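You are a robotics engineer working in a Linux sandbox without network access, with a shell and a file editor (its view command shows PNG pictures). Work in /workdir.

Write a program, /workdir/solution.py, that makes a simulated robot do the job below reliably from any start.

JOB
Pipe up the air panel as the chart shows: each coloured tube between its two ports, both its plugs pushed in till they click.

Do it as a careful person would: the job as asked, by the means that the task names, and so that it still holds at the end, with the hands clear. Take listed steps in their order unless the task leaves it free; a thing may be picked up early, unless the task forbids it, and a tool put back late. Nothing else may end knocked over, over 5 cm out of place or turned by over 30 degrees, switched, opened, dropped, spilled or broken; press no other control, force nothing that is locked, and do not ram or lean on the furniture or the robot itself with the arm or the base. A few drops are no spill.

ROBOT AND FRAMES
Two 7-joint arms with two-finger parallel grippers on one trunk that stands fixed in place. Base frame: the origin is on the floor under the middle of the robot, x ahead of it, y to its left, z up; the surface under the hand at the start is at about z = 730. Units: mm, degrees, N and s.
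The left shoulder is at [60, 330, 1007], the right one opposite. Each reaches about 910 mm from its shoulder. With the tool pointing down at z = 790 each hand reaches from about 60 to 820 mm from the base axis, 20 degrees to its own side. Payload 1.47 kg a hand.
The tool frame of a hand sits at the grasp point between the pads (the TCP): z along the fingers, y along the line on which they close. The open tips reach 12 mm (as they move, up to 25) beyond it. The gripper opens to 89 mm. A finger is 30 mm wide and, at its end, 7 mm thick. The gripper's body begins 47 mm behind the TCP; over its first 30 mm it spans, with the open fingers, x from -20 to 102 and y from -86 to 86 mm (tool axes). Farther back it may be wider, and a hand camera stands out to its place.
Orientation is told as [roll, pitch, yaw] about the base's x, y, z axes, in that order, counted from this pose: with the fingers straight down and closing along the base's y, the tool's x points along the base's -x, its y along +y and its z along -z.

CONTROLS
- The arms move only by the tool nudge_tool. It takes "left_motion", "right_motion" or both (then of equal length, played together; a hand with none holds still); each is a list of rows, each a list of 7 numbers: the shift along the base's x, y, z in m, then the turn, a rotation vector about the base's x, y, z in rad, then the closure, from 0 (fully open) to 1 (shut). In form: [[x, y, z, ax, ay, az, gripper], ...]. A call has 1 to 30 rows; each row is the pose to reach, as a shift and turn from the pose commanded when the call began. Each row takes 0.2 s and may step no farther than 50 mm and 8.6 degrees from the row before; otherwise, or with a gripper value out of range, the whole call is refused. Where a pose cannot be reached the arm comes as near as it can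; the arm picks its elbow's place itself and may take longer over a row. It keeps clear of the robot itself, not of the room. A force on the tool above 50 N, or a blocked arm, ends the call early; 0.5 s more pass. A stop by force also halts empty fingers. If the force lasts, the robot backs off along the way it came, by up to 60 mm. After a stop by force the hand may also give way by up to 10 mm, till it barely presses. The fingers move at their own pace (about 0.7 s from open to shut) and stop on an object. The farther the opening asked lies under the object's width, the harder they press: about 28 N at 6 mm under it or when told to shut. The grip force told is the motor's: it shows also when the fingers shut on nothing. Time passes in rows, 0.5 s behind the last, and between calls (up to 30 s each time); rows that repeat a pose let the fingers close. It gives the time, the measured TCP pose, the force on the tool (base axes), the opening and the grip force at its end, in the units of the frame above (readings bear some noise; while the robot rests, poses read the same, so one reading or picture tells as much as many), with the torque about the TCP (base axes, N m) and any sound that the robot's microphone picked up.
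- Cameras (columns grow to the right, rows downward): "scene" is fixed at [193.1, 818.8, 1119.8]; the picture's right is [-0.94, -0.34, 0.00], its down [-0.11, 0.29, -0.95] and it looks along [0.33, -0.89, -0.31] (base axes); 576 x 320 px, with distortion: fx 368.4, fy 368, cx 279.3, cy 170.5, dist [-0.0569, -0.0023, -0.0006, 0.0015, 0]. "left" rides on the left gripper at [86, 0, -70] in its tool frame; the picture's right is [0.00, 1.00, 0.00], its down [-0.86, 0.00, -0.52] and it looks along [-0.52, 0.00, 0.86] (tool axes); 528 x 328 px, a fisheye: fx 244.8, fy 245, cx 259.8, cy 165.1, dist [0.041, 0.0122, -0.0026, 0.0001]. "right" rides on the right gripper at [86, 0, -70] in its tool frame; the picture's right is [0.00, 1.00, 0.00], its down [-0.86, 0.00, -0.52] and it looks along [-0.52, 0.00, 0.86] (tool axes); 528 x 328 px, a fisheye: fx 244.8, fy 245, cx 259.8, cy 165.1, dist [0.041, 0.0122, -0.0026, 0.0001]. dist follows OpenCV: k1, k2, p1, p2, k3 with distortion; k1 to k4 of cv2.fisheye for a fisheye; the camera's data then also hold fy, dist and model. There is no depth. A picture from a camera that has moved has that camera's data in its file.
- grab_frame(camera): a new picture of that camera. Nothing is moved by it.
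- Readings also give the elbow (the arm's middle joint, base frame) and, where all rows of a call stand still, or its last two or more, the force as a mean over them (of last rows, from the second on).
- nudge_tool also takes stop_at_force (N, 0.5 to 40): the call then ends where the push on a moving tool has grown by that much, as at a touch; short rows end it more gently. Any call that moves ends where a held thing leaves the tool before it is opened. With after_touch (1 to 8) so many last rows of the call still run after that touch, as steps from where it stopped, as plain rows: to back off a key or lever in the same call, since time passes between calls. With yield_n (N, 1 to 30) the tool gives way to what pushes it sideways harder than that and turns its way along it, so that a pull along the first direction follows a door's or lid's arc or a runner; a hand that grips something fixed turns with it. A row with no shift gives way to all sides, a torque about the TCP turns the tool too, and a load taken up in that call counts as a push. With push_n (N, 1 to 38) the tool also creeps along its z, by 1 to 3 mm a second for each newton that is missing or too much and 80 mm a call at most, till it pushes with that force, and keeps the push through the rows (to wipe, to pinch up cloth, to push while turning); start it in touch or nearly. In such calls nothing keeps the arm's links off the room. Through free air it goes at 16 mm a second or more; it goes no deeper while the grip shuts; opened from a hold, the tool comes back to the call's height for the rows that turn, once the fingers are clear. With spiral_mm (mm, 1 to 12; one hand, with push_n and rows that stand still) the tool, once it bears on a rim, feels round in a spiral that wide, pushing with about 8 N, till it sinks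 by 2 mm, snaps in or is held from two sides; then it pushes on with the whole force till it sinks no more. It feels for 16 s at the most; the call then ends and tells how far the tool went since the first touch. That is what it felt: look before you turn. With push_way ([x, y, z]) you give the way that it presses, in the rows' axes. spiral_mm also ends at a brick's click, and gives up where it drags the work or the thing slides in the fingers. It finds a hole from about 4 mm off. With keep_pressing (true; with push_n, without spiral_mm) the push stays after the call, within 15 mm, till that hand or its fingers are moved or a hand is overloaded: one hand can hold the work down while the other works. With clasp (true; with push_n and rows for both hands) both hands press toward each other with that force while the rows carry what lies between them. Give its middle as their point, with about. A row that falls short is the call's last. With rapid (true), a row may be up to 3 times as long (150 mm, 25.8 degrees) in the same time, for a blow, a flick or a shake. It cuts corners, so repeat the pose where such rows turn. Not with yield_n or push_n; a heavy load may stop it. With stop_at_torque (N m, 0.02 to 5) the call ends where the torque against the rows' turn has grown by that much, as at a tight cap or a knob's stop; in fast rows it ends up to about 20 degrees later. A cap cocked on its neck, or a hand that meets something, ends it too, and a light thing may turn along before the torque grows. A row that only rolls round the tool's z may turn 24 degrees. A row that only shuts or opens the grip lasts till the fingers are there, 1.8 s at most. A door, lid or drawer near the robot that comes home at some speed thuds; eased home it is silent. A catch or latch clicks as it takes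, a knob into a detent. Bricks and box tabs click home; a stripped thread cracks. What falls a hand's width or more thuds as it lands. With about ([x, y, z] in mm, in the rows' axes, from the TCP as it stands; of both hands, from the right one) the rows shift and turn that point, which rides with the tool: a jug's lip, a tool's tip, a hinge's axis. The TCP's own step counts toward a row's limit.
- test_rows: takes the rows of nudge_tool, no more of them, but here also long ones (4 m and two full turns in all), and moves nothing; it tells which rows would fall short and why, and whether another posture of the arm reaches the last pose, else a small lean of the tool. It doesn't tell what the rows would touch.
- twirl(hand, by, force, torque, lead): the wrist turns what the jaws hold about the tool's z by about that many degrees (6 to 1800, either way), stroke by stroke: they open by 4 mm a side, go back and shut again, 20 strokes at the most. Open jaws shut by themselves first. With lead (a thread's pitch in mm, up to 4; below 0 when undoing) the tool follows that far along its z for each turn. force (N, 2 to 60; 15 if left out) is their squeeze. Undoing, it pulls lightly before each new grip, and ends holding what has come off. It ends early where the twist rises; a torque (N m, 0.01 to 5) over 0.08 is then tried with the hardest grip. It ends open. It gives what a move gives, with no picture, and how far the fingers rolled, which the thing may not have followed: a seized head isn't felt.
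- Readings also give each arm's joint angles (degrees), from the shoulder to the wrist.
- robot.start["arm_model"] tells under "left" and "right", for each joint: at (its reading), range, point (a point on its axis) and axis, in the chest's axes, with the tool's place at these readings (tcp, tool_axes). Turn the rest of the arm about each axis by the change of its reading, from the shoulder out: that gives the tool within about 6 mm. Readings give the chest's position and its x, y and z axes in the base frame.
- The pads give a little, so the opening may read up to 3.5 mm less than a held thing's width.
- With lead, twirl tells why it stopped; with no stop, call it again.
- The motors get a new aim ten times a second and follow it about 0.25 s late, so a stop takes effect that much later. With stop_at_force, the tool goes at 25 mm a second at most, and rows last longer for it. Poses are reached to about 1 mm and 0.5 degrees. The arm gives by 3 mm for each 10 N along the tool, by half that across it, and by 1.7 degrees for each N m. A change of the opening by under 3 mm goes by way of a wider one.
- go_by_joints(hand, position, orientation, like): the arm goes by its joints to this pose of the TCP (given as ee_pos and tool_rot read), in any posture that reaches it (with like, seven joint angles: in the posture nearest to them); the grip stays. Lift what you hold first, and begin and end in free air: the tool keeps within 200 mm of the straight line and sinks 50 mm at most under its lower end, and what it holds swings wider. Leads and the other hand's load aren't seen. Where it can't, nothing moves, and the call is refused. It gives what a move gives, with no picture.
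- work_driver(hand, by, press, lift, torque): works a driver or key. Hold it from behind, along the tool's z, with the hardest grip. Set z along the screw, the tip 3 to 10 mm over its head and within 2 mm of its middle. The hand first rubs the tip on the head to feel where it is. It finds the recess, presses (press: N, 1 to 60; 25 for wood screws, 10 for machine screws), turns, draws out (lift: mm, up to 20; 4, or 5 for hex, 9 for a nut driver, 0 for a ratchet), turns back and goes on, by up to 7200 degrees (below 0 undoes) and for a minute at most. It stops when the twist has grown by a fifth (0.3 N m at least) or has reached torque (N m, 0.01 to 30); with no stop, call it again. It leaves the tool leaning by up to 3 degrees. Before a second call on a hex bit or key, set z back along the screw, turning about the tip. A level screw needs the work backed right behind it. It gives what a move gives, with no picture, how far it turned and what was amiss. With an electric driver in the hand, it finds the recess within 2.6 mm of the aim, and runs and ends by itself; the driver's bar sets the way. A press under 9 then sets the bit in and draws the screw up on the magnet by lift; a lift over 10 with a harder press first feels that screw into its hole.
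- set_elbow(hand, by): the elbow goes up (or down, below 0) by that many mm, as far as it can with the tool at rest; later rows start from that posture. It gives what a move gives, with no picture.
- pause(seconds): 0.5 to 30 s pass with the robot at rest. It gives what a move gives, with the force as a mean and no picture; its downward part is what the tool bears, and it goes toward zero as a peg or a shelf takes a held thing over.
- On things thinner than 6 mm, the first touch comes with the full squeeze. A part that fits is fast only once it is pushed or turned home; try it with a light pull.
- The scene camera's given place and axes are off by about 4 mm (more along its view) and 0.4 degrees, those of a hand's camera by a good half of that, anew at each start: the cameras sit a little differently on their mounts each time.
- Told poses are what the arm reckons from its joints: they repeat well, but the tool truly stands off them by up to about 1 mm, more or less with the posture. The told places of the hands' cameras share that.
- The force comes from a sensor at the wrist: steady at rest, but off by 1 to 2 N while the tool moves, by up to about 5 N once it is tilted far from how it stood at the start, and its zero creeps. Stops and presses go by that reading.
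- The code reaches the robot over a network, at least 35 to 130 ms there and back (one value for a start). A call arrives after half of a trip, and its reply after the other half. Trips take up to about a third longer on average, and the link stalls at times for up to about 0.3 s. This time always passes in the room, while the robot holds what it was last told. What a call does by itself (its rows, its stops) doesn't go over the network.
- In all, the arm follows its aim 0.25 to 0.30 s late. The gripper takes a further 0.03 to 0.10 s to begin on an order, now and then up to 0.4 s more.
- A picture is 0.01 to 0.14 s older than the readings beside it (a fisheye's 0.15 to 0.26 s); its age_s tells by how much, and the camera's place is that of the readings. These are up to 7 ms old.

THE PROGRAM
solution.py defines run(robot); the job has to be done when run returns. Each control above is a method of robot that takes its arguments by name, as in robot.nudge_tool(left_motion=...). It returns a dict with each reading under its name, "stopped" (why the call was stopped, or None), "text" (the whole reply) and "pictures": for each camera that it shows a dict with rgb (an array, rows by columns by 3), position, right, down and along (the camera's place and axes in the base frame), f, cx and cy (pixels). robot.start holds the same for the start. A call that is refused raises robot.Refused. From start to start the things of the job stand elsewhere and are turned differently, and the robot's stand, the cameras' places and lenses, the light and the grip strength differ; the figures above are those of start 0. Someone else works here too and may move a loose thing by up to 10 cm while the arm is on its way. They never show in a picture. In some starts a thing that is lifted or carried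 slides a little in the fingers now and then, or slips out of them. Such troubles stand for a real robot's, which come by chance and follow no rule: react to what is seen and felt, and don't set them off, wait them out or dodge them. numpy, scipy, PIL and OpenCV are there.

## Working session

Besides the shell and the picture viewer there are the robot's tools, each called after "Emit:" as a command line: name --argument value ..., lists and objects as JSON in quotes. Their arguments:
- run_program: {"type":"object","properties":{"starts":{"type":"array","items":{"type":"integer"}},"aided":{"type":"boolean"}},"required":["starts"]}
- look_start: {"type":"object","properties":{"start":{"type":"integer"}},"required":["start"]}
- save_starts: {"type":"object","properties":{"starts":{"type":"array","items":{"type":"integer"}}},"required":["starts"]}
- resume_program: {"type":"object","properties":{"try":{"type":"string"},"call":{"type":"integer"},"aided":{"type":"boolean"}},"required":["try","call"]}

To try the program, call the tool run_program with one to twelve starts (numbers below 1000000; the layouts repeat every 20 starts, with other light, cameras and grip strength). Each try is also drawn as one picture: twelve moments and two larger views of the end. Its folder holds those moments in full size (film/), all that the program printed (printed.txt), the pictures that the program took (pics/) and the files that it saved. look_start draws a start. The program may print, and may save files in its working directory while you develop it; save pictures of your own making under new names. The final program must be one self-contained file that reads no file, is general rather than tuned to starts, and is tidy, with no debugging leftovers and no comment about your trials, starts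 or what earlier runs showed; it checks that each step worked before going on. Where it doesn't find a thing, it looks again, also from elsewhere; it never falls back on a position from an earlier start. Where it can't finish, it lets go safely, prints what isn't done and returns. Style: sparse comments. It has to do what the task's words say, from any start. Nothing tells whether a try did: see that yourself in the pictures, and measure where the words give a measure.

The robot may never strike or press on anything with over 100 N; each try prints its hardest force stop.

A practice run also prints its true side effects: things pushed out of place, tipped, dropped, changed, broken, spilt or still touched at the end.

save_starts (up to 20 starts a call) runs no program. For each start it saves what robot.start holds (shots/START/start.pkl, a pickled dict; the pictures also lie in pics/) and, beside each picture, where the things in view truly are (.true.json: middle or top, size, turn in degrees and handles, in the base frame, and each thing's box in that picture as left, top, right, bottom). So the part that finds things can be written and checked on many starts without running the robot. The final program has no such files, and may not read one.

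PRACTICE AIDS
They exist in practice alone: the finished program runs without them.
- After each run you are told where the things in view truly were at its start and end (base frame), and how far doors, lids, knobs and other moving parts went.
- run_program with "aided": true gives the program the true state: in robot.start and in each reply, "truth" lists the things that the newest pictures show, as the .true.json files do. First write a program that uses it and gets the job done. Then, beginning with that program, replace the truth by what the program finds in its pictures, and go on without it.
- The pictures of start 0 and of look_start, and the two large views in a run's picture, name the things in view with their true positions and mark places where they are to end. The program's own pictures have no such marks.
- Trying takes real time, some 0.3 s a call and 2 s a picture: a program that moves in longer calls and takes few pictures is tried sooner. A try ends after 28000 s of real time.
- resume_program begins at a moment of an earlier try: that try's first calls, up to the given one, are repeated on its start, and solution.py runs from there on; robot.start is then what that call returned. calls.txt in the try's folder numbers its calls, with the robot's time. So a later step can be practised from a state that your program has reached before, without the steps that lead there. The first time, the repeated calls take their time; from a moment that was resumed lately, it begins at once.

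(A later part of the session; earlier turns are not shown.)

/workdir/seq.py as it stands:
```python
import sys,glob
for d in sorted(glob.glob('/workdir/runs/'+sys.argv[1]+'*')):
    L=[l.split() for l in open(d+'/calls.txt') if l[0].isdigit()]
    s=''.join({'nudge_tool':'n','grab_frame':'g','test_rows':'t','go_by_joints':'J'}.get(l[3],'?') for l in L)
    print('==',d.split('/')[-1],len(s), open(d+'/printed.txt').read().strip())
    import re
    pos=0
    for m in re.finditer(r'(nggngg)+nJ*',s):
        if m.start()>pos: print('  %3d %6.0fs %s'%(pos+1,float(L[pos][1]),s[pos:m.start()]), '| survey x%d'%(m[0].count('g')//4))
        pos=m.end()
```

Emit:
run_program --starts '[572309,683450,794572,805694,916715,127836,238957,349079,560191,671298,782360,893473]' --aided false

```text
start 572309: the program ran to its end; ended at 981 s after 458 calls; force stops 0; side effects: none; picture: runs/034_start572309/film.png
truly, at the start (base frame, mm): blue air tube middle [388.0, -21.0, 733.0]; blue plug middle [476.0, 81.0, 736.0], turned -60.0 degrees; blue plug middle [521.0, 3.0, 736.0], turned -60.0 degrees; red air tube middle [288.0, -262.0, 732.0]; red plug middle [412.0, -208.0, 736.0], turned -86.0 degrees; red plug middle [418.0, -298.0, 736.0], turned -86.0 degrees; yellow air tube middle [356.0, 333.0, 734.0]; yellow plug middle [478.0, 376.0, 736.0], turned -91.0 degrees; yellow plug middle [489.0, 289.0, 736.0], turned -92.0 degrees; green air tube middle [323.0, 276.0, 734.0]; green plug middle [449.0, 249.0, 737.0], turned -126.0 degrees; green plug middle [409.0, 162.0, 736.0], turned -123.0 degrees; black air tube middle [399.0, -131.0, 733.0]; black plug middle [507.0, -51.0, 736.0], turned -73.0 degrees; black plug middle [534.0, -137.0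, 736.0], turned -73.0 degrees
truly, at the end (base frame, mm): blue air tube middle [469.0, 240.0, 754.0]; blue plug middle [574.0, 380.0, 775.0], turned -91.0 degrees; blue plug middle [574.0, 95.0, 775.0], turned -90.0 degrees; red air tube middle [468.0, 153.0, 756.0]; red plug middle [574.0, 295.0, 775.0], turned -90.0 degrees; red plug middle [574.0, 10.0, 775.0], turned -90.0 degrees; yellow air tube middle [453.0, 106.0, 749.0]; yellow plug middle [574.0, 190.0, 774.0], turned -90.0 degrees; yellow plug middle [574.0, 50.0, 774.0], turned -89.0 degrees; green air tube middle [461.0, -150.0, 753.0]; green plug middle [574.0, -30.0, 775.0], turned -90.0 degrees; green plug middle [574.0, -270.0, 775.0], turned -90.0 degrees; black air tube middle [450.0, -111.0, 750.0]; black plug middle [574.0, -70.0, 774.0], turned -90.0 degrees; black plug middle [574.0, -140.0, 775.0], turned -90.0 degrees

start 683450: the program ran to its end; ended at 841 s after 385 calls; force stops 0; side effects: none; picture: runs/034_start683450/film.png
truly, at the start (base frame, mm): blue air tube middle [334.0, 22.0, 733.0]; blue plug middle [448.0, 91.0, 736.0], turned -83.0 degrees; blue plug middle [469.0, 3.0, 736.0], turned -79.0 degrees; red air tube middle [265.0, -154.0, 733.0]; red plug middle [385.0, -91.0, 736.0], turned -81.0 degrees; red plug middle [398.0, -180.0, 736.0], turned -81.0 degrees; yellow air tube middle [351.0, 560.0, 733.0]; yellow plug middle [485.0, 544.0, 736.0], turned -116.0 degrees; yellow plug middle [445.0, 463.0, 736.0], turned -116.0 degrees; green air tube middle [341.0, 362.0, 733.0]; green plug middle [476.0, 364.0, 736.0], turned -108.0 degrees; green plug middle [447.0, 279.0, 736.0], turned -108.0 degrees; black air tube middle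 [262.0, 6.0, 733.0]; black plug middle [389.0, 52.0, 736.0], turned -90.0 degrees; black plug middle [389.0, -38.0, 736.0], turned -90.0 degrees; tube chart middle [784.0, 161.0, 863.0], turned -97.0 degrees
truly, at the end (base frame, mm): blue air tube middle [420.0, 332.0, 752.0]; blue plug middle [524.0, 480.0, 775.0], turned -90.0 degrees; blue plug middle [524.0, 195.0, 775.0], turned -90.0 degrees; red air tube middle [418.0, 254.0, 756.0]; red plug middle [524.0, 395.0, 775.0], turned -90.0 degrees; red plug middle [524.0, 110.0, 775.0], turned -90.0 degrees; yellow air tube middle [403.0, 206.0, 750.0]; yellow plug middle [524.0, 290.0, 775.0], turned -90.0 degrees; yellow plug middle [524.0, 150.0, 775.0], turned -90.0 degrees; green air tube middle [412.0, -51.0, 752.0]; green plug middle [523.0, -170.0, 775.0], turned 90.0 degrees; green plug middle [524.0, 70.0, 775.0], turned 90.0 degrees; black air tube middle [399.0, -7.0, 753.0]; black plug middle [524.0, 30.0, 775.0], turned -90.0 degrees; black plug middle [524.0, -40.0, 775.0], turned -90.0 degrees

start 794572: the program ran to its end; ended at 1047 s after 484 calls; force stops 0; side effects: none; picture: runs/034_start794572/film.png
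truly, at the start (base frame, mm): blue air tube middle [298.0, -7.0, 733.0]; blue plug middle [434.0, -7.0, 736.0], turned -104.0 degrees; blue plug middle [403.0, -91.0, 736.0], turned -111.0 degrees; red air tube middle [351.0, -418.0, 733.0]; red plug middle [469.0, -352.0, 736.0], turned -80.0 degrees; red plug middle [484.0, -441.0, 736.0], turned -80.0 degrees; yellow air tube middle [331.0, 310.0, 733.0]; yellow plug middle [464.0, 290.0, 736.0], turned -118.0 degrees; yellow plug middle [422.0, 210.0, 736.0], turned -118.0 degrees; green air tube middle [278.0, 69.0, 735.0]; green plug middle [389.0, 146.0, 736.0], turned -74.0 degrees; green plug middle [412.0, 60.0, 736.0], turned -77.0 degrees; black air tube middle [337.0, -205.0, 733.0]; black plug middle [454.0, -139.0, 736.0], turned -80.0 degrees; black plug middle [470.0, -228.0, 736.0], turned -80.0 degrees
truly, at the end (base frame, mm): blue air tube middle [421.0, 144.0, 752.0]; blue plug middle [524.0, 280.0, 774.0], turned -90.0 degrees; blue plug middle [524.0, -5.0, 775.0], turned -89.0 degrees; red air tube middle [418.0, 51.0, 754.0]; red plug middle [524.0, 195.0, 775.0], turned -90.0 degrees; red plug middle [524.0, -90.0, 774.0], turned -90.0 degrees; yellow air tube middle [402.0, 20.0, 748.0]; yellow plug middle [524.0, 90.0, 775.0], turned -90.0 degrees; yellow plug middle [524.0, -50.0, 774.0], turned -90.0 degrees; green air tube middle [410.0, -247.0, 754.0]; green plug middle [524.0, -130.0, 775.0], turned -90.0 degrees; green plug middle [524.0, -370.0, 775.0], turned -90.0 degrees; black air tube middle [408.0, -233.0, 753.0]; black plug middle [524.0, -170.0, 775.0], turned -90.0 degrees; black plug middle [524.0, -240.0, 775.0], turned -90.0 degrees

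start 805694: the program ran to its end; ended at 730 s after 334 calls; force stops 0; side effects: none; picture: runs/034_start805694/film.png
truly, at the start (base frame, mm): blue air tube middle [499.0, 1.0, 733.0]; blue plug middle [631.0, 26.0, 736.0], turned -99.0 degrees; blue plug middle [618.0, -63.0, 736.0], turned -99.0 degrees; red air tube middle [457.0, -312.0, 733.0]; red plug middle [578.0, -253.0, 736.0], turned -84.0 degrees; red plug middle [588.0, -343.0, 736.0], turned -84.0 degrees; yellow air tube middle [441.0, 170.0, 734.0]; yellow plug middle [551.0, 247.0, 736.0], turned -76.0 degrees; yellow plug middle [576.0, 162.0, 736.0], turned -77.0 degrees; green air tube middle [386.0, 64.0, 734.0]; green plug middle [512.0, 93.0, 736.0], turned -101.0 degrees; green plug middle [512.0, 4.0, 736.0], turned -93.0 degrees; black air tube middle [416.0, -157.0, 733.0]; black plug middle [540.0, -103.0, 736.0], turned -86.0 degrees; black plug middle [546.0, -193.0, 736.0], turned -86.0 degrees
truly, at the end (base frame, mm): blue air tube middle [570.0, 186.0, 752.0]; blue plug middle [674.0, 330.0, 775.0], turned -90.0 degrees; blue plug middle [674.0, 45.0, 775.0], turned -90.0 degrees; red air tube middle [568.0, 102.0, 755.0]; red plug middle [674.0, 245.0, 775.0], turned -90.0 degrees; red plug middle [674.0, -40.0, 775.0], turned -90.0 degrees; yellow air tube middle [553.0, 75.0, 748.0]; yellow plug middle [674.0, 140.0, 775.0], turned -90.0 degrees; yellow plug middle [674.0, 0.0, 775.0], turned -90.0 degrees; green air tube middle [561.0, -199.0, 752.0]; green plug middle [674.0, -80.0, 775.0], turned -90.0 degrees; green plug middle [674.0, -320.0, 775.0], turned -90.0 degrees; black air tube middle [550.0, -157.0, 752.0]; black plug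 middle [674.0, -120.0, 775.0], turned -90.0 degrees; black plug middle [674.0, -190.0, 775.0], turned -90.0 degrees

start 916715: the program ran to its end; ended at 791 s after 362 calls; force stops 0; side effects: none; picture: runs/034_start916715/film.png
truly, at the start (base frame, mm): blue air tube middle [343.0, 53.0, 733.0]; blue plug middle [455.0, 141.0, 736.0], turned -62.0 degrees; blue plug middle [471.0, 50.0, 736.0], turned -75.0 degrees; red air tube middle [368.0, -220.0, 733.0]; red plug middle [503.0, -212.0, 736.0], turned -106.0 degrees; red plug middle [478.0, -298.0, 736.0], turned -106.0 degrees; yellow air tube middle [293.0, 367.0, 733.0]; yellow plug middle [389.0, 462.0, 736.0], turned -65.0 degrees; yellow plug middle [427.0, 381.0, 736.0], turned -65.0 degrees; green air tube middle [394.0, 203.0, 733.0]; green plug middle [510.0, 245.0, 736.0], turned -78.0 degrees; green plug middle [529.0, 157.0, 736.0], turned -78.0 degrees; black air tube middle [331.0, -91.0, 733.0]; black plug middle [430.0, -27.0, 736.0], turned -80.0 degrees; black plug middle [478.0, -98.0, 736.0], turned -86.0 degrees; tube chart middle [827.0, 168.0, 863.0], turned -77.0 degrees
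truly, at the end (base frame, mm): blue air tube middle [470.0, 286.0, 753.0]; blue plug middle [574.0, 430.0, 775.0], turned -90.0 degrees; blue plug middle [574.0, 145.0, 775.0], turned -90.0 degrees; red air tube middle [469.0, 200.0, 757.0]; red plug middle [574.0, 60.0, 775.0], turned 90.0 degrees; red plug middle [574.0, 345.0, 775.0], turned 91.0 degrees; yellow air tube middle [452.0, 170.0, 750.0]; yellow plug middle [574.0, 240.0, 775.0], turned -90.0 degrees; yellow plug middle [574.0, 100.0, 775.0], turned -90.0 degrees; green air tube middle [462.0, -89.0, 756.0]; green plug middle [574.0, 20.0, 775.0], turned -90.0 degrees; green plug middle [574.0, -220.0, 775.0], turned -90.0 degrees; black air tube middle [457.0, -76.0, 752.0]; black plug middle [574.0, -20.0, 775.0], turned -90.0 degrees; black plug middle [574.0, -90.0, 775.0], turned -90.0 degrees

start 127836: the program ran to its end; ended at 764 s after 354 calls; force stops 0; side effects: none; picture: runs/034_start127836/film.png
truly, at the start (base frame, mm): blue air tube middle [295.0, 122.0, 735.0]; blue plug middle [424.0, 126.0, 736.0], turned -106.0 degrees; blue plug middle [411.0, 47.0, 736.0], turned -107.0 degrees; red air tube middle [290.0, -128.0, 733.0]; red plug middle [408.0, -61.0, 736.0], turned -80.0 degrees; red plug middle [424.0, -150.0, 736.0], turned -80.0 degrees; yellow air tube middle [314.0, 332.0, 733.0]; yellow plug middle [401.0, 435.0, 736.0], turned -60.0 degrees; yellow plug middle [447.0, 358.0, 736.0], turned -60.0 degrees; green air tube middle [319.0, 207.0, 734.0]; green plug middle [439.0, 271.0, 736.0], turned -82.0 degrees; green plug middle [449.0, 183.0, 736.0], turned -83.0 degrees; black air tube middle [323.0, 40.0, 733.0]; black plug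 middle [445.0, 94.0, 736.0], turned -92.0 degrees; black plug middle [454.0, 4.0, 736.0], turned -86.0 degrees; tube chart middle [788.0, 66.0, 863.0], turned -99.0 degrees
truly, at the end (base frame, mm): blue air tube middle [419.0, 287.0, 752.0]; blue plug middle [524.0, 430.0, 775.0], turned -90.0 degrees; blue plug middle [524.0, 145.0, 775.0], turned -90.0 degrees; red air tube middle [418.0, 204.0, 758.0]; red plug middle [524.0, 345.0, 775.0], turned -90.0 degrees; red plug middle [524.0, 60.0, 775.0], turned -90.0 degrees; yellow air tube middle [401.0, 172.0, 751.0]; yellow plug middle [524.0, 240.0, 775.0], turned -90.0 degrees; yellow plug middle [524.0, 100.0, 775.0], turned -90.0 degrees; green air tube middle [411.0, -101.0, 753.0]; green plug middle [524.0, 20.0, 775.0], turned -90.0 degrees; green plug middle [524.0, -220.0, 775.0], turned -90.0 degrees; black air tube middle [410.0, -85.0, 753.0]; black plug middle [524.0, -20.0, 775.0], turned -90.0 degrees; black plug middle [524.0, -90.0, 775.0], turned -90.0 degrees

start 238957: the program ran to its end; ended at 750 s after 357 calls; force stops 0; side effects: none; picture: runs/034_start238957/film.png
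truly, at the start (base frame, mm): blue air tube middle [422.0, 44.0, 734.0]; blue plug middle [510.0, 147.0, 736.0], turned -59.0 degrees; blue plug middle [555.0, 69.0, 736.0], turned -64.0 degrees; red air tube middle [385.0, -103.0, 734.0]; red plug middle [514.0, -62.0, 736.0], turned -93.0 degrees; red plug middle [511.0, -152.0, 736.0], turned -92.0 degrees; yellow air tube middle [437.0, 511.0, 733.0]; yellow plug middle [570.0, 484.0, 736.0], turned -121.0 degrees; yellow plug middle [523.0, 406.0, 736.0], turned -121.0 degrees; green air tube middle [322.0, 107.0, 731.0]; green plug middle [437.0, 177.0, 736.0], turned -78.0 degrees; green plug middle [456.0, 91.0, 737.0], turned -78.0 degrees; black air tube middle [452.0, -41.0, 734.0]; black plug middle [589.0, -28.0, 736.0], turned -105.0 degrees; black plug middle [564.0, -114.0, 736.0], turned -102.0 degrees
truly, at the end (base frame, mm): blue air tube middle [519.0, 286.0, 756.0]; blue plug middle [624.0, 430.0, 775.0], turned -90.0 degrees; blue plug middle [624.0, 145.0, 775.0], turned -90.0 degrees; red air tube middle [519.0, 205.0, 754.0]; red plug middle [624.0, 345.0, 775.0], turned -90.0 degrees; red plug middle [624.0, 60.0, 775.0], turned -90.0 degrees; yellow air tube middle [501.0, 167.0, 751.0]; yellow plug middle [624.0, 240.0, 775.0], turned -90.0 degrees; yellow plug middle [624.0, 100.0, 775.0], turned -90.0 degrees; green air tube middle [511.0, -100.0, 752.0]; green plug middle [624.0, 20.0, 775.0], turned -90.0 degrees; green plug middle [624.0, -220.0, 775.0], turned -90.0 degrees; black air tube middle [500.0, -63.0, 751.0]; black plug middle [624.0, -20.0, 775.0], turned -90.0 degrees; black plug middle [624.0, -90.0, 775.0], turned -90.0 degrees

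start 349079: the program ran to its end; ended at 801 s after 374 calls; force stops 0; side effects: none; picture: runs/034_start349079/film.png
truly, at the start (base frame, mm): blue air tube middle [449.0, 32.0, 733.0]; blue plug middle [552.0, 119.0, 736.0], turned -69.0 degrees; blue plug middle [584.0, 35.0, 736.0], turned -69.0 degrees; red air tube middle [406.0, -220.0, 733.0]; red plug middle [532.0, -172.0, 736.0], turned -89.0 degrees; red plug middle [534.0, -262.0, 736.0], turned -89.0 degrees; yellow air tube middle [492.0, 500.0, 733.0]; yellow plug middle [627.0, 494.0, 736.0], turned -112.0 degrees; yellow plug middle [593.0, 410.0, 736.0], turned -112.0 degrees; green air tube middle [413.0, 167.0, 733.0]; green plug middle [510.0, 261.0, 736.0], turned -65.0 degrees; green plug middle [547.0, 180.0, 736.0], turned -65.0 degrees; black air tube middle [502.0, -122.0, 736.0]; black plug middle [603.0, -38.0, 736.0], turned -68.0 degrees; black plug middle [637.0, -122.0, 736.0], turned -68.0 degrees
truly, at the end (base frame, mm): blue air tube middle [569.0, 288.0, 753.0]; blue plug middle [674.0, 430.0, 775.0], turned -90.0 degrees; blue plug middle [674.0, 145.0, 775.0], turned -90.0 degrees; red air tube middle [568.0, 201.0, 756.0]; red plug middle [674.0, 345.0, 775.0], turned -90.0 degrees; red plug middle [674.0, 60.0, 775.0], turned -90.0 degrees; yellow air tube middle [552.0, 168.0, 749.0]; yellow plug middle [674.0, 240.0, 775.0], turned -90.0 degrees; yellow plug middle [674.0, 100.0, 775.0], turned -90.0 degrees; green air tube middle [562.0, -99.0, 752.0]; green plug middle [674.0, 20.0, 775.0], turned -90.0 degrees; green plug middle [674.0, -220.0, 775.0], turned -90.0 degrees; black air tube middle [552.0, -44.0, 753.0]; black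 plug middle [674.0, -20.0, 775.0], turned -90.0 degrees; black plug middle [674.0, -90.0, 775.0], turned -90.0 degrees

start 560191: the program ran to its end; ended at 890 s after 417 calls; force stops 0; side effects: none; picture: runs/034_start560191/film.png
truly, at the start (base frame, mm): blue air tube middle [358.0, -100.0, 734.0]; blue plug middle [468.0, -22.0, 736.0], turned -74.0 degrees; blue plug middle [492.0, -109.0, 736.0], turned -76.0 degrees; red air tube middle [306.0, -169.0, 735.0]; red plug middle [425.0, -105.0, 736.0], turned -81.0 degrees; red plug middle [440.0, -194.0, 736.0], turned -81.0 degrees; yellow air tube middle [398.0, 283.0, 733.0]; yellow plug middle [530.0, 311.0, 736.0], turned -98.0 degrees; yellow plug middle [519.0, 221.0, 736.0], turned -98.0 degrees; green air tube middle [299.0, 187.0, 733.0]; green plug middle [431.0, 214.0, 736.0], turned -98.0 degrees; green plug middle [419.0, 125.0, 736.0], turned -98.0 degrees; black air tube middle [352.0, -93.0, 735.0]; black plug middle [488.0, -68.0, 736.0], turned -99.0 degrees; black plug middle [466.0, -159.0, 736.0], turned -97.0 degrees
truly, at the end (base frame, mm): blue air tube middle [469.0, 238.0, 757.0]; blue plug middle [574.0, 95.0, 775.0], turned 90.0 degrees; blue plug middle [574.0, 380.0, 775.0], turned 90.0 degrees; red air tube middle [468.0, 152.0, 755.0]; red plug middle [574.0, 295.0, 775.0], turned -90.0 degrees; red plug middle [574.0, 10.0, 775.0], turned -90.0 degrees; yellow air tube middle [452.0, 121.0, 749.0]; yellow plug middle [574.0, 190.0, 775.0], turned -90.0 degrees; yellow plug middle [574.0, 50.0, 775.0], turned -90.0 degrees; green air tube middle [460.0, -152.0, 757.0]; green plug middle [574.0, -270.0, 774.0], turned 90.0 degrees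; green plug middle [574.0, -30.0, 774.0], turned 90.0 degrees; black air tube middle [451.0, -99.0, 751.0]; black plug middle [574.0, -70.0, 775.0], turned -90.0 degrees; black plug middle [574.0, -140.0, 775.0], turned -90.0 degrees

start 671298: the program ran to its end; ended at 1123 s after 493 calls; force stops 0; side effects: none; picture: runs/034_start671298/film.png
truly, at the start (base frame, mm): blue air tube middle [441.0, -1.0, 733.0]; blue plug middle [537.0, 94.0, 736.0], turned -65.0 degrees; blue plug middle [576.0, 13.0, 736.0], turned -65.0 degrees; red air tube middle [315.0, -154.0, 730.0]; red plug middle [434.0, -91.0, 737.0], turned -81.0 degrees; red plug middle [447.0, -179.0, 736.0], turned -82.0 degrees; yellow air tube middle [433.0, 360.0, 733.0]; yellow plug middle [549.0, 430.0, 736.0], turned -78.0 degrees; yellow plug middle [567.0, 342.0, 736.0], turned -78.0 degrees; green air tube middle [457.0, 230.0, 733.0]; green plug middle [585.0, 273.0, 736.0], turned -91.0 degrees; green plug middle [584.0, 183.0, 736.0], turned -91.0 degrees; black air tube middle [390.0, -71.0, 735.0]; black plug middle [456.0, 35.0, 736.0], turned -56.0 degrees; black plug middle [506.0, -40.0, 736.0], turned -56.0 degrees
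truly, at the end (base frame, mm): blue air tube middle [520.0, 237.0, 751.0]; blue plug middle [624.0, 380.0, 775.0], turned -90.0 degrees; blue plug middle [624.0, 95.0, 775.0], turned -90.0 degrees; red air tube middle [520.0, 151.0, 754.0]; red plug middle [624.0, 295.0, 774.0], turned -91.0 degrees; red plug middle [624.0, 10.0, 775.0], turned -90.0 degrees; yellow air tube middle [501.0, 123.0, 753.0]; yellow plug middle [624.0, 190.0, 775.0], turned -90.0 degrees; yellow plug middle [624.0, 50.0, 775.0], turned -90.0 degrees; green air tube middle [512.0, -153.0, 751.0]; green plug middle [624.0, -30.0, 775.0], turned -90.0 degrees; green plug middle [624.0, -270.0, 775.0], turned -90.0 degrees; black air tube middle [515.0, -117.0, 751.0]; black plug middle [624.0, -70.0, 775.0], turned -90.0 degrees; black plug middle [624.0, -140.0, 775.0], turned -90.0 degrees

start 782360: the program ran to its end; ended at 1808 s after 880 calls; force stops 0; side effects: none; picture: runs/034_start782360/film.png
truly, at the start (base frame, mm): blue air tube middle [421.0, 26.0, 735.0]; blue plug middle [547.0, 61.0, 736.0], turned -92.0 degrees; blue plug middle [551.0, -22.0, 737.0], turned -92.0 degrees; red air tube middle [456.0, -377.0, 733.0]; red plug middle [556.0, -286.0, 736.0], turned -67.0 degrees; red plug middle [591.0, -369.0, 736.0], turned -67.0 degrees; yellow air tube middle [310.0, 295.0, 730.0]; yellow plug middle [430.0, 355.0, 736.0], turned -82.0 degrees; yellow plug middle [442.0, 267.0, 736.0], turned -82.0 degrees; green air tube middle [458.0, 32.0, 734.0]; green plug middle [561.0, 123.0, 736.0], turned -67.0 degrees; green plug middle [591.0, 37.0, 736.0], turned -68.0 degrees; black air tube middle [421.0, -186.0, 733.0]; black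 plug middle [501.0, -77.0, 736.0], turned -56.0 degrees; black plug middle [551.0, -152.0, 736.0], turned -56.0 degrees
truly, at the end (base frame, mm): blue air tube middle [521.0, 181.0, 750.0]; blue plug middle [624.0, 330.0, 774.0], turned -90.0 degrees; blue plug middle [624.0, 45.0, 774.0], turned -89.0 degrees; red air tube middle [520.0, 103.0, 749.0]; red plug middle [624.0, 245.0, 775.0], turned -89.0 degrees; red plug middle [624.0, -40.0, 774.0], turned -90.0 degrees; yellow air tube middle [501.0, 73.0, 752.0]; yellow plug middle [624.0, 140.0, 775.0], turned -90.0 degrees; yellow plug middle [624.0, 0.0, 775.0], turned -90.0 degrees; green air tube middle [512.0, -205.0, 753.0]; green plug middle [624.0, -320.0, 775.0], turned 90.0 degrees; green plug middle [624.0, -80.0, 775.0], turned 90.0 degrees; black air tube middle [500.0, -151.0, 750.0]; black plug middle [624.0, -120.0, 775.0], turned -90.0 degrees; black plug middle [624.0, -190.0, 774.0], turned -90.0 degrees

start 893473: the program ran to its end; ended at 1084 s after 500 calls; force stops 0; side effects: none; picture: runs/034_start893473/film.png
truly, at the start (base frame, mm): blue air tube middle [332.0, -37.0, 733.0]; blue plug middle [431.0, 56.0, 736.0], turned -66.0 degrees; blue plug middle [467.0, -26.0, 736.0], turned -66.0 degrees; red air tube middle [264.0, -220.0, 733.0]; red plug middle [369.0, -136.0, 736.0], turned -71.0 degrees; red plug middle [399.0, -221.0, 736.0], turned -71.0 degrees; yellow air tube middle [290.0, 309.0, 734.0]; yellow plug middle [398.0, 391.0, 736.0], turned -72.0 degrees; yellow plug middle [426.0, 305.0, 737.0], turned -73.0 degrees; green air tube middle [366.0, 242.0, 733.0]; green plug middle [495.0, 283.0, 736.0], turned -92.0 degrees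; green plug middle [492.0, 193.0, 736.0], turned -92.0 degrees; black air tube middle [253.0, -41.0, 733.0]; black plug middle [358.0, 41.0, 736.0], turned -76.0 degrees; black plug middle [388.0, -43.0, 736.0], turned -68.0 degrees; tube chart middle [773.0, 68.0, 863.0], turned -78.0 degrees
truly, at the end (base frame, mm): blue air tube middle [420.0, 236.0, 750.0]; blue plug middle [524.0, 380.0, 774.0], turned -90.0 degrees; blue plug middle [524.0, 95.0, 775.0], turned -89.0 degrees; red air tube middle [419.0, 151.0, 759.0]; red plug middle [524.0, 10.0, 775.0], turned 90.0 degrees; red plug middle [524.0, 295.0, 775.0], turned 91.0 degrees; yellow air tube middle [402.0, 129.0, 750.0]; yellow plug middle [524.0, 190.0, 775.0], turned -90.0 degrees; yellow plug middle [524.0, 50.0, 774.0], turned -89.0 degrees; green air tube middle [411.0, -147.0, 752.0]; green plug middle [524.0, -30.0, 775.0], turned -90.0 degrees; green plug middle [524.0, -270.0, 775.0], turned -90.0 degrees; black air tube middle [401.0, -100.0, 748.0]; black plug middle [524.0, -70.0, 774.0], turned -91.0 degrees; black plug middle [524.0, -140.0, 775.0], turned -90.0 degrees
```

```bash
cd /workdir; for d in runs/034_*; do echo -n "$(wc -c < $d/printed.txt) "; done; echo; python seq.py 034 | grep -v -E ' t+ngngn{12}gn{8,9} | t+ngngn{8}gn{8,9} |nJJgg|ggnng'
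```

```text
0 0 0 0 0 0 0 0 0 0 0 0 
== 034_start127836 354 
  273    589s tnnnnnnnnnnnn | survey x1
== 034_start238957 357 
   13     19s ggnJng | survey x1
  287    607s tngngnnnnnnnnnnnngnnnnngnnnnnnnnn | survey x1
== 034_start349079 374 
   13     18s ggnJng | survey x1
  282    581s tngngnnnnnnnnnnnnnnn | survey x1
== 034_start560191 417 
  335    711s tnnnnnnnnnnnn | survey x1
== 034_start572309 458 
  212    454s tngngnnnnnnnnn | survey x1
  295    630s tnnnnnnnnnnnn | survey x1
  378    822s nnnnnnnnnnnnJnnnnnnnnnnnnnnnnnnnnnnnnnnnnnnnnnnnnnnnnnnnnnnnnJnnnnnnnnnnnn | survey x1
== 034_start671298 493 
   59    138s tngngnnnnnnnnnnn | survey x1
   83    192s tnnnnnnnnnnnn | survey x1
  197    451s tngngnnnnnnnnn | survey x1
  282    630s tngngnnnnnnnnnnnnnnn | survey x1
  437    998s nnnnnnnnnnnnnnnnnnnnnnnnJnnnnnnnnnnnnnnnnnnnnnnnnJ | survey x1
== 034_start683450 385 
   90    183s tngngnnnnnnnnnnnngnnnnngnnnnnnnn | survey x1
  284    598s tnnnnnnnnnnnn | survey x1
  304    658s tnnnnnnnnnnnn | survey x1
== 034_start782360 880 
   87    173s tngngnnnnnnnnnnnnnnn | survey x1
  239    531s tngngnnnnnnnnn | survey x1
  295    655s tngngnnnnnnnngnnnnngnnnnngnnnnnnnnn | survey x1
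  338    724s tnnnnnn | survey x2
  358    761s tnnnnnn | survey x2
  378    801s tnnnnnn | survey x2
  398    840s tnnnnnn | survey x1
  412    868s tnnnnnn | survey x1
  426    898s tnnnnnn | survey x1
  440    937s tnnnnnn | survey x2
  460    975s tnnnnnn | survey x1
  474   1003s tnnnnnn | survey x1
  488   1032s tnnnnnn | survey x1
  503   1063s tnnnnnn | survey x1
  517   1090s tnnnnnn | survey x1
  531   1118s tngngnnnnn | survey x2
  555   1162s tnnnnnn | survey x1
  569   1190s tngngnnnnn | survey x1
  586   1219s tnnnnnn | survey x1
  600   1247s tngngnnnnn | survey x1
  617   1277s tngngnnnnn | survey x1
  635   1308s tngngnnnnn | survey x1
  652   1339s tnnnnnn | survey x1
  667   1366s tnnnnnn | survey x1
  681   1397s tnnnnnn | survey x1
  695   1431s tnnnnnn | survey x1
  709   1458s tngngnnnnn | survey x1
  726   1488s tnnnnnn | survey x1
  802   1647s nnnnnnnnnnnnnnnnnnnnnnnnnnnnnnnnnnnnnnnnnnnnnnnnnnnnnnnnnnnnnnnnnnnnnnnn | survey x1
== 034_start794572 484 
   25     44s tngngnnnnnnnnnnnngnnnnngnnnnnnnn | survey x1
  218    466s tngngnnnnnnnnnnn | survey x1
  338    756s tngngnnnnnnnngnnnnnnnnnnn | survey x1
  370    811s nnnnnnnnnnnnnnnnnnnnnnnnnnnnnnnnnnnnnnnnnnnnnnnnnnnnnnnnnnnnnnnnnnnnnnnnnnnnnnnnnnnnnnnnnnnnnnnnnnnnnnnnnnnn | survey x1
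== 034_start805694 334 
== 034_start893473 500 
  286    613s tnnnnnnnnnnnn | survey x1
  339    744s tnnnnnnnnn | survey x1
  386    842s nnnnnnnnnnnnnnnnnnnnnnnnnnnnnnnnnnnnnnnnnnnnnnnnnnnnnnnnnnnnnnnnnnnnnnnnnnnnnnnnnnnnnnnnnnnnnnnnnnnnnnnnnnnn | survey x1
== 034_start916715 362 
  273    605s tttttttttnnnnnnnnnnnn | survey x1
```

View /workdir/runs/034_start782360/film.png

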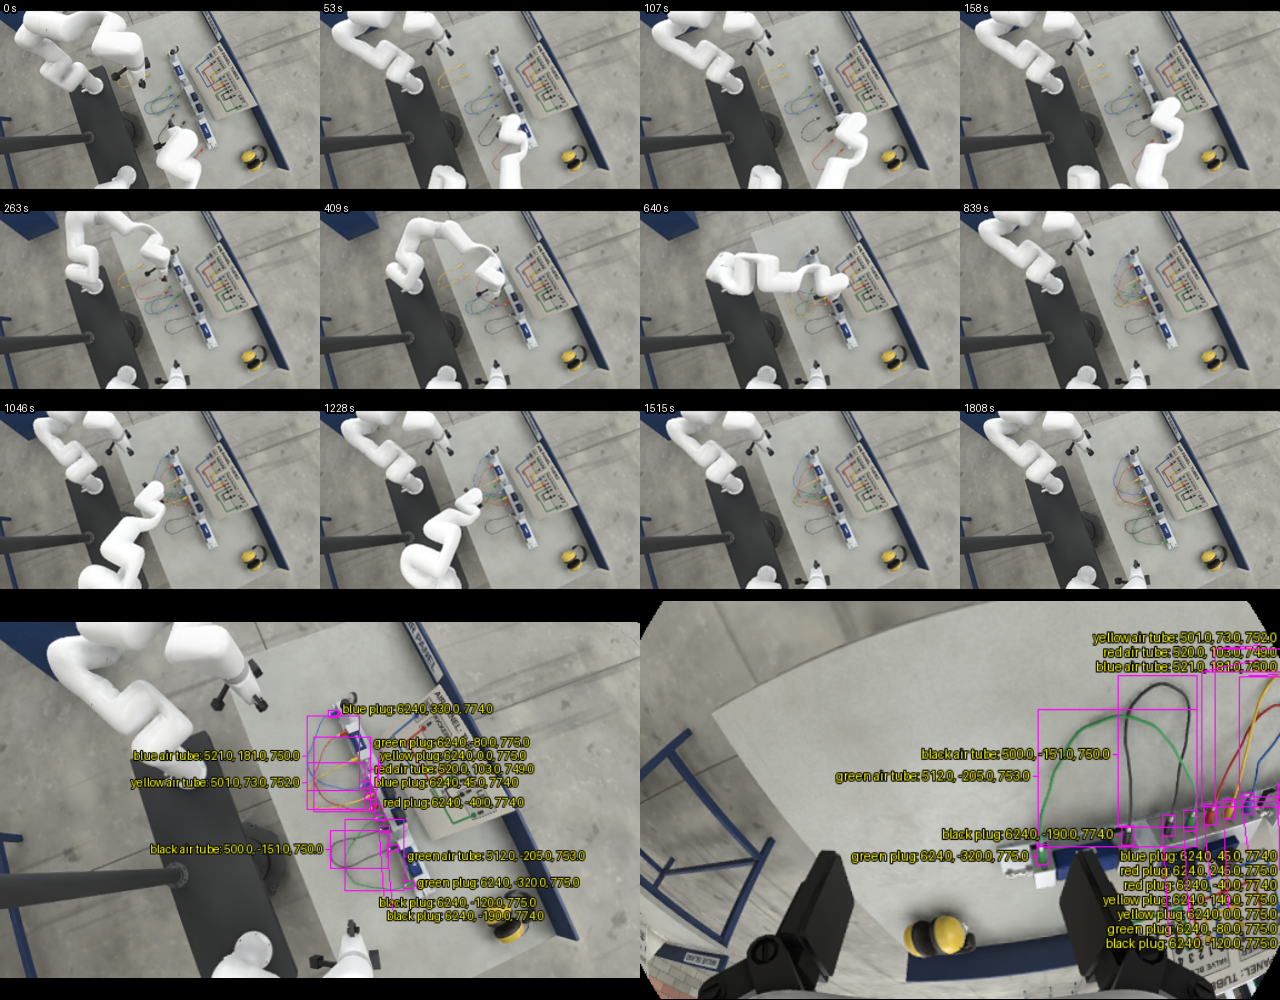

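```bash
cd /workdir && ls runs/034_start782360/pics | sed -n 1,400p | grep png | tr '\n' ' ' | cut -c1-1500; echo; cat state2.py; cat devwrap.py; cat mont.py
```

```text
000_left.png 000_right.png 000_scene.png 005_left.png 006_right.png 009_left.png 010_right.png 012_left.png 013_right.png 016_left.png 017_right.png 021_left.png 024_left.png 025_right.png 027_left.png 028_right.png 034_right.png 036_right.png 055_right.png 068_left.png 069_right.png 072_left.png 073_right.png 078_right.png 080_right.png 091_right.png 103_left.png 104_right.png 106_left.png 107_right.png 112_right.png 114_right.png 136_left.png 137_right.png 139_left.png 141_right.png 145_left.png 148_left.png 163_left.png 175_left.png 176_right.png 178_left.png 179_right.png 183_left.png 185_left.png 196_left.png 206_left.png 207_right.png 210_left.png 211_right.png 215_left.png 217_left.png 232_left.png 243_left.png 244_right.png 246_left.png 247_right.png 252_left.png 254_left.png 264_left.png 275_left.png 276_right.png 278_left.png 279_right.png 283_right.png 285_right.png 297_left.png 298_right.png 300_left.png 301_right.png 307_left.png 309_left.png 323_left.png 334_left.png 335_right.png 337_left.png 338_right.png 343_left.png 345_left.png 355_left.png 361_left.png 367_left.png 379_left.png 380_right.png 382_left.png 383_right.png 394_left.png 395_right.png 397_left.png 398_right.png 400_left.png 401_right.png 404_left.png 405_right.png 415_left.png 416_right.png 418_left.png 419_right.png 421_left.png 422_right.png 425_left.png 426_right.png 436_left.png 437_right.png 439_left.png 440_right.png 442_left.png 443_right.png 445_left.png 446_right.png 457_left.png 458_rig

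from devlib import *
import base64,zlib
d='/workdir/runs/'+sys.argv[1]; seated=eval(sys.argv[2])
fs=sorted(f for f in glob.glob(d+'/pics/*.png') if 'scene' not in f)[:10]
vs=[loadv(f,'left' if 'left' in f else 'right',[0,0,0]) for f in fs]
for v in vs: v.tcp=v.pos-MOUNT@v.tool
rig=Rig(Dummy); rig.calibrate(vs); p=find_panel(vs[:6]); p,rig.mounts=adjust(p,vs,rig.mounts)
print(p)
blob=base64.b64encode(zlib.compress(pickle.dumps((rig.mounts,rig.clear,rig.white,p.origin,p.yaw,seated,WIRING)))).decode()
open('solution.py','a').write('_STATE = %r\n'%blob)


# ================= development wrapper (not part of the final program)
import pickle as _pk, time as _time, traceback as _tb
np.set_printoptions(precision=1, suppress=True, linewidth=200)
_LOG = open('log.txt', 'w'); _REC = []; _N = {'sv': 0, 'call': 0}; _T = {}
def _L(*a): print(*a, file=_LOG, flush=True)
class _Proxy:
    def __init__(self, r): self._r = r; self.start = r.start; self.Refused = r.Refused
    def __getattr__(self, name):
        def f(**kw):
            _N['call'] += 1
            try: s = getattr(self._r, name)(**kw)
            except self._r.Refused as e:
                _L('    REFUSED', name, str(e)[:300]); _REC.append((name, 'refused')); raise
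            if 'truth' in s and name == 'grab_frame': _T['truth'] = s['truth']
            _REC.append((name, {k: ({c: {a: b for a, b in p.items() if a != 'rgb'} for c, p in v.items()} if k == 'pictures' else v) for k, v in s.items()}))
            if name == 'test_rows':
                if 'every row' not in s['text']: _L('      test', list(kw)[0][:5], s['text'][:230].replace('\n', ' | '))
            elif name != 'grab_frame':
                hs = [h for h in HANDS if h + '_motion' in kw or kw.get('hand') == h]
                if len(hs) == 1 or s['stopped']:
                    h = hs[0]
                    _L('    #%d t=%.0f' % (_N['call'], s['time']), h[0], s[h + '_ee_pos'], s[h + '_tool_rot'], 'F', s[h + '_wrist_force'], 'w', s[h + '_width'], 'j', [int(s[h + '_joint angles'][i]) for i in (0, 2, 6)], s.get('heard') or '', (s['stopped'] or '')[:70], 'SHORT' if 'out of reach' in s['text'] else '')
                elif s.get('heard'): _L('    heard', s['heard'])
            return s
        return f
_BGR = {'red': (0, 0, 255), 'blue': (255, 0, 0), 'green': (0, 160, 0), 'yellow': (0, 200, 230), 'black': (0, 0, 0)}
def _top(job, z=1.5):
    sv, P = job.survey, job.plan
    im = np.full((*sv.line.shape[1:], 3), 255, np.float32)
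    for k, c in enumerate(COLOURS):
        a = ramp(sv.line[k], .15, .7)[..., None]; im = im * (1 - a) + a * np.array(_BGR[c])
    im = cv2.resize(im.astype(np.uint8), None, fx=z, fy=z, interpolation=cv2.INTER_LINEAR)
    px = lambda p: (int((p[1] - sv.low[1]) / sv.CELL * z + z / 2), int((p[0] - sv.low[0]) / sv.CELL * z + z / 2))
    for t in P.tubes.values():
        for p in t.run[::4]: cv2.circle(im, px(p), 1, (255, 0, 255) if p[2] < sv.panel.table + 12 else (255, 255, 0), -1)
    for ps in P.loose.values():
        for p in ps: cv2.arrowedLine(im, px(p.at(-24)), px(p.at(40)), (255, 0, 255), 1, tipLength=.15)
    for c, ks in P.wiring.items():
        for k in ks: cv2.circle(im, px(sv.panel.port(k) + 3 * sv.panel.inward), 3, _BGR[c] if k in P.seated else (180, 180, 180), -1)
    return im[::-1, ::-1].copy()
def _fmt(x):
    if isinstance(x, Plug): return '<%s %s h%.0f r%.0f s%.2f>' % (x.colour, x.centre, x.heading, x.rise, x.score)
    if isinstance(x, Pose): return '(%s y%.0f p%.0f)' % (x.pos, x.yaw, x.pitch)
    if isinstance(x, Move): return '%s %s y%.0f lead %.0f port %s at %s to %s%s' % (x.hand, x.plug.colour, x.grasp.yaw, x.lead, x.port, x.grasp.pos[:2].round(), x.end.pos[:2].round(), ' land %s h%.0f' % (x.landing.centre[:2].round(), x.landing.heading) if x.landing else '')
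    if isinstance(x, (tuple, list)): return ' '.join(_fmt(y) for y in x)
    if isinstance(x, View): return ''
    if isinstance(x, float): return '%.1f' % x
    return getattr(x, '__name__', None) or str(x)
def _true(p):
    ts = [t for t in _T.get('truth', []) if t['name'] == p.colour + ' plug']
    if not ts: return ''
    t = min(ts, key=lambda t: np.linalg.norm(np.array(t['centre']) - p.centre))
    return 'true %s h%.0f tilt%s' % (t['centre'], t['yaw'] + 90, t.get('tilt'))
def _hook(name):
    old = getattr(Job, name)
    def new(self, *a, **kw):
        if name == 'next_move' and (_N['sv'] > _CAP or _N.get('fail', 0) > _FAILS): raise SystemError('dev cap')
        r = old(self, *a, **kw)
        if name == 'take_stock':
            _N['sv'] += 1; _T['top'] = _top(self); cv2.imwrite('top%02d.png' % _N['sv'], _T['top'])
            _L('SURVEY', _N['sv'], 'call', _N['call'], 'views', len(self.survey.views), 'seated', sorted(map(int, self.plan.seated)))
            _L('  tangle', {c: [t.tangle(e) for e in t.ends] for c, t in self.plan.tubes.items() if t.crossings})
            for ps in self.plan.loose.values():
                for p in ps:
                    if p.score < .55 or abs(p.rise) > 3 or p.centre[2] > 740: _L('  odd', _fmt(p), _true(p))
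        elif name == 'next_move':
            _L('PLAN', _fmt(r))
            im = _T['top']
            px = lambda P: (im.shape[1] - int((P[1] - self.survey.low[1]) / 2 * 1.5), im.shape[0] - int((P[0] - self.survey.low[0]) / 2 * 1.5))
            if r:
                cv2.circle(im, px(r.grasp.pos), 13, (0, 0, 255), 2); cv2.circle(im, px(r.end.pos), 6, (255, 0, 0), 2)
                if r.landing: cv2.arrowedLine(im, px(r.landing.at(-24)), px(r.landing.at(30)), (0, 140, 255), 2)
            cv2.putText(im, '%d %s' % (_N['sv'], r and '%s %s yaw %.0f lead %.0f port %s' % (r.hand, r.plug.colour, r.grasp.yaw, r.lead, r.port)), (4, im.shape[0] - 6), 0, .55, (0, 0, 160), 1); cv2.imwrite('top%02d.png' % _N['sv'], im)
        elif name == 'check_seats':
            _L('  check_seats', self.tried, sorted(map(int, self.plan.seated)))
        else:
            _L('  ' + name, '->', _fmt(r), _true(r) if name == 'look_closely' and isinstance(r, Plug) else '')
            if name == 'carry_out' and not r: _N['fail'] = _N.get('fail', 0) + 1
        return r
    new.__name__ = name
    setattr(Job, name, new)
_CAP, _FAILS = 26, 9
for _n in ('take_stock', 'next_move', 'look_closely', 'pick', 'pinch', 'carry', 'sight', 'insert', 'carry_out', 'try_seat', 'check_seats', 'locate_panel', 'read_wiring'):
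    if hasattr(Job, _n): _hook(_n)
def _faults():
    S = {'carry': 0, 'moves': None, 'ins': 0, 'try': 0, 'final': 0}
    def drop(rig, hand):
        _L('  FAULT drop'); rig.set_grip(hand, 30); rig.set_grip(hand, 0)
    carry, move, sight, insert, push = Job.carry, Rig.move, Job.sight, Job.insert, Job.push_home
    def carry2(self, m):
        S['carry'] += 1; S['moves'] = _DROPS.get(S['carry'])
        r = carry(self, m); S['moves'] = None
        return r
    def move2(self, hand, *a, **kw):
        r = move(self, hand, *a, **kw)
        if S['moves']:
            S['moves'] -= 1
            if not S['moves']: drop(self, hand); return False
        return r
    def insert2(self, *a):
        S['ins'] += 1; S['try'] = 0
        return insert(self, *a)
    def sight2(self, hand, held, k):
        h, port, eye = sight(self, hand, held, k); S['try'] += 1
        if S['ins'] in _AIM: _L('  FAULT aim'); port = port + _AIM[S['ins']]
        if S['ins'] == _LOSE: drop(self.rig, hand)
        return h, port, eye
    def push2(self, hand, tip, port, feel):
        if S['ins'] in _HALF:
            _L('  FAULT half'); self.rig.nudge(hand, _HALF[S['ins']] * self.panel.inward, count=6); S['skip'] = True
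            return True, 5
        return push(self, hand, tip, port, feel)
    bed = Job.bed_in
    def bed2(self, hand):
        if not S.pop('skip', False): bed(self, hand)
    Job.carry, Rig.move, Job.sight, Job.insert, Job.push_home, Job.bed_in = carry2, move2, sight2, insert2, push2, bed2
_DROPS, _AIM, _LOSE, _HALF = {1: 4, 3: 6, 6: 5, 9: 3, 11: 2}, {3: np.array([0, 0, 3.6])}, 6, {5: 9.0}
def _preload():
    import base64, zlib
    mounts, clear, white, origin, yaw, seated, wiring = _pk.loads(zlib.decompress(base64.b64decode(_STATE)))
    def locate(self):
        self.rig.mounts, self.rig.clear, self.rig.white, self.panel = mounts, clear, white, Panel(origin, yaw)
        return True
    init = Planner.__init__
    def init2(self, *a): init(self, *a); self.seated = set(seated)
    Job.locate_panel, Job.read_wiring, Planner.__init__ = locate, lambda self: wiring, init2
_run = run
def run(robot):
    if '_STATE' in globals(): _preload()
    elif 'truth' in robot.start: _faults()
    t0 = _time.time()
    try: _run(_Proxy(robot))
    except SystemError: _L('DEV CAP')
    except Exception: _L(_tb.format_exc()); raise
    finally:
        _pk.dump(_REC, open('rec.pkl', 'wb')); _L('END real %.0f s' % (_time.time() - t0))
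import sys, cv2, numpy as np
def mont(files,out,cols=2,s=1.5):
    ims=[cv2.imread(f) for f in files]
    ims=[cv2.resize(i,None,fx=s,fy=s,interpolation=cv2.INTER_CUBIC) for i in ims]
    h=max(i.shape[0] for i in ims); w=max(i.shape[1] for i in ims)
    rows=(len(ims)+cols-1)//cols
    M=np.zeros((rows*h,cols*w,3),np.uint8)
    for k,i in enumerate(ims):
        cv2.putText(i,'/'.join(files[k].split('/')[-3:]),(4,14),0,0.45,(0,255,255),1)
        M[(k//cols)*h:(k//cols)*h+i.shape[0],(k%cols)*w:(k%cols)*w+i.shape[1]]=i
    cv2.imwrite(out,M)
if __name__=='__main__':
    mont(sys.argv[4:],sys.argv[1],int(sys.argv[2]),float(sys.argv[3]))
```

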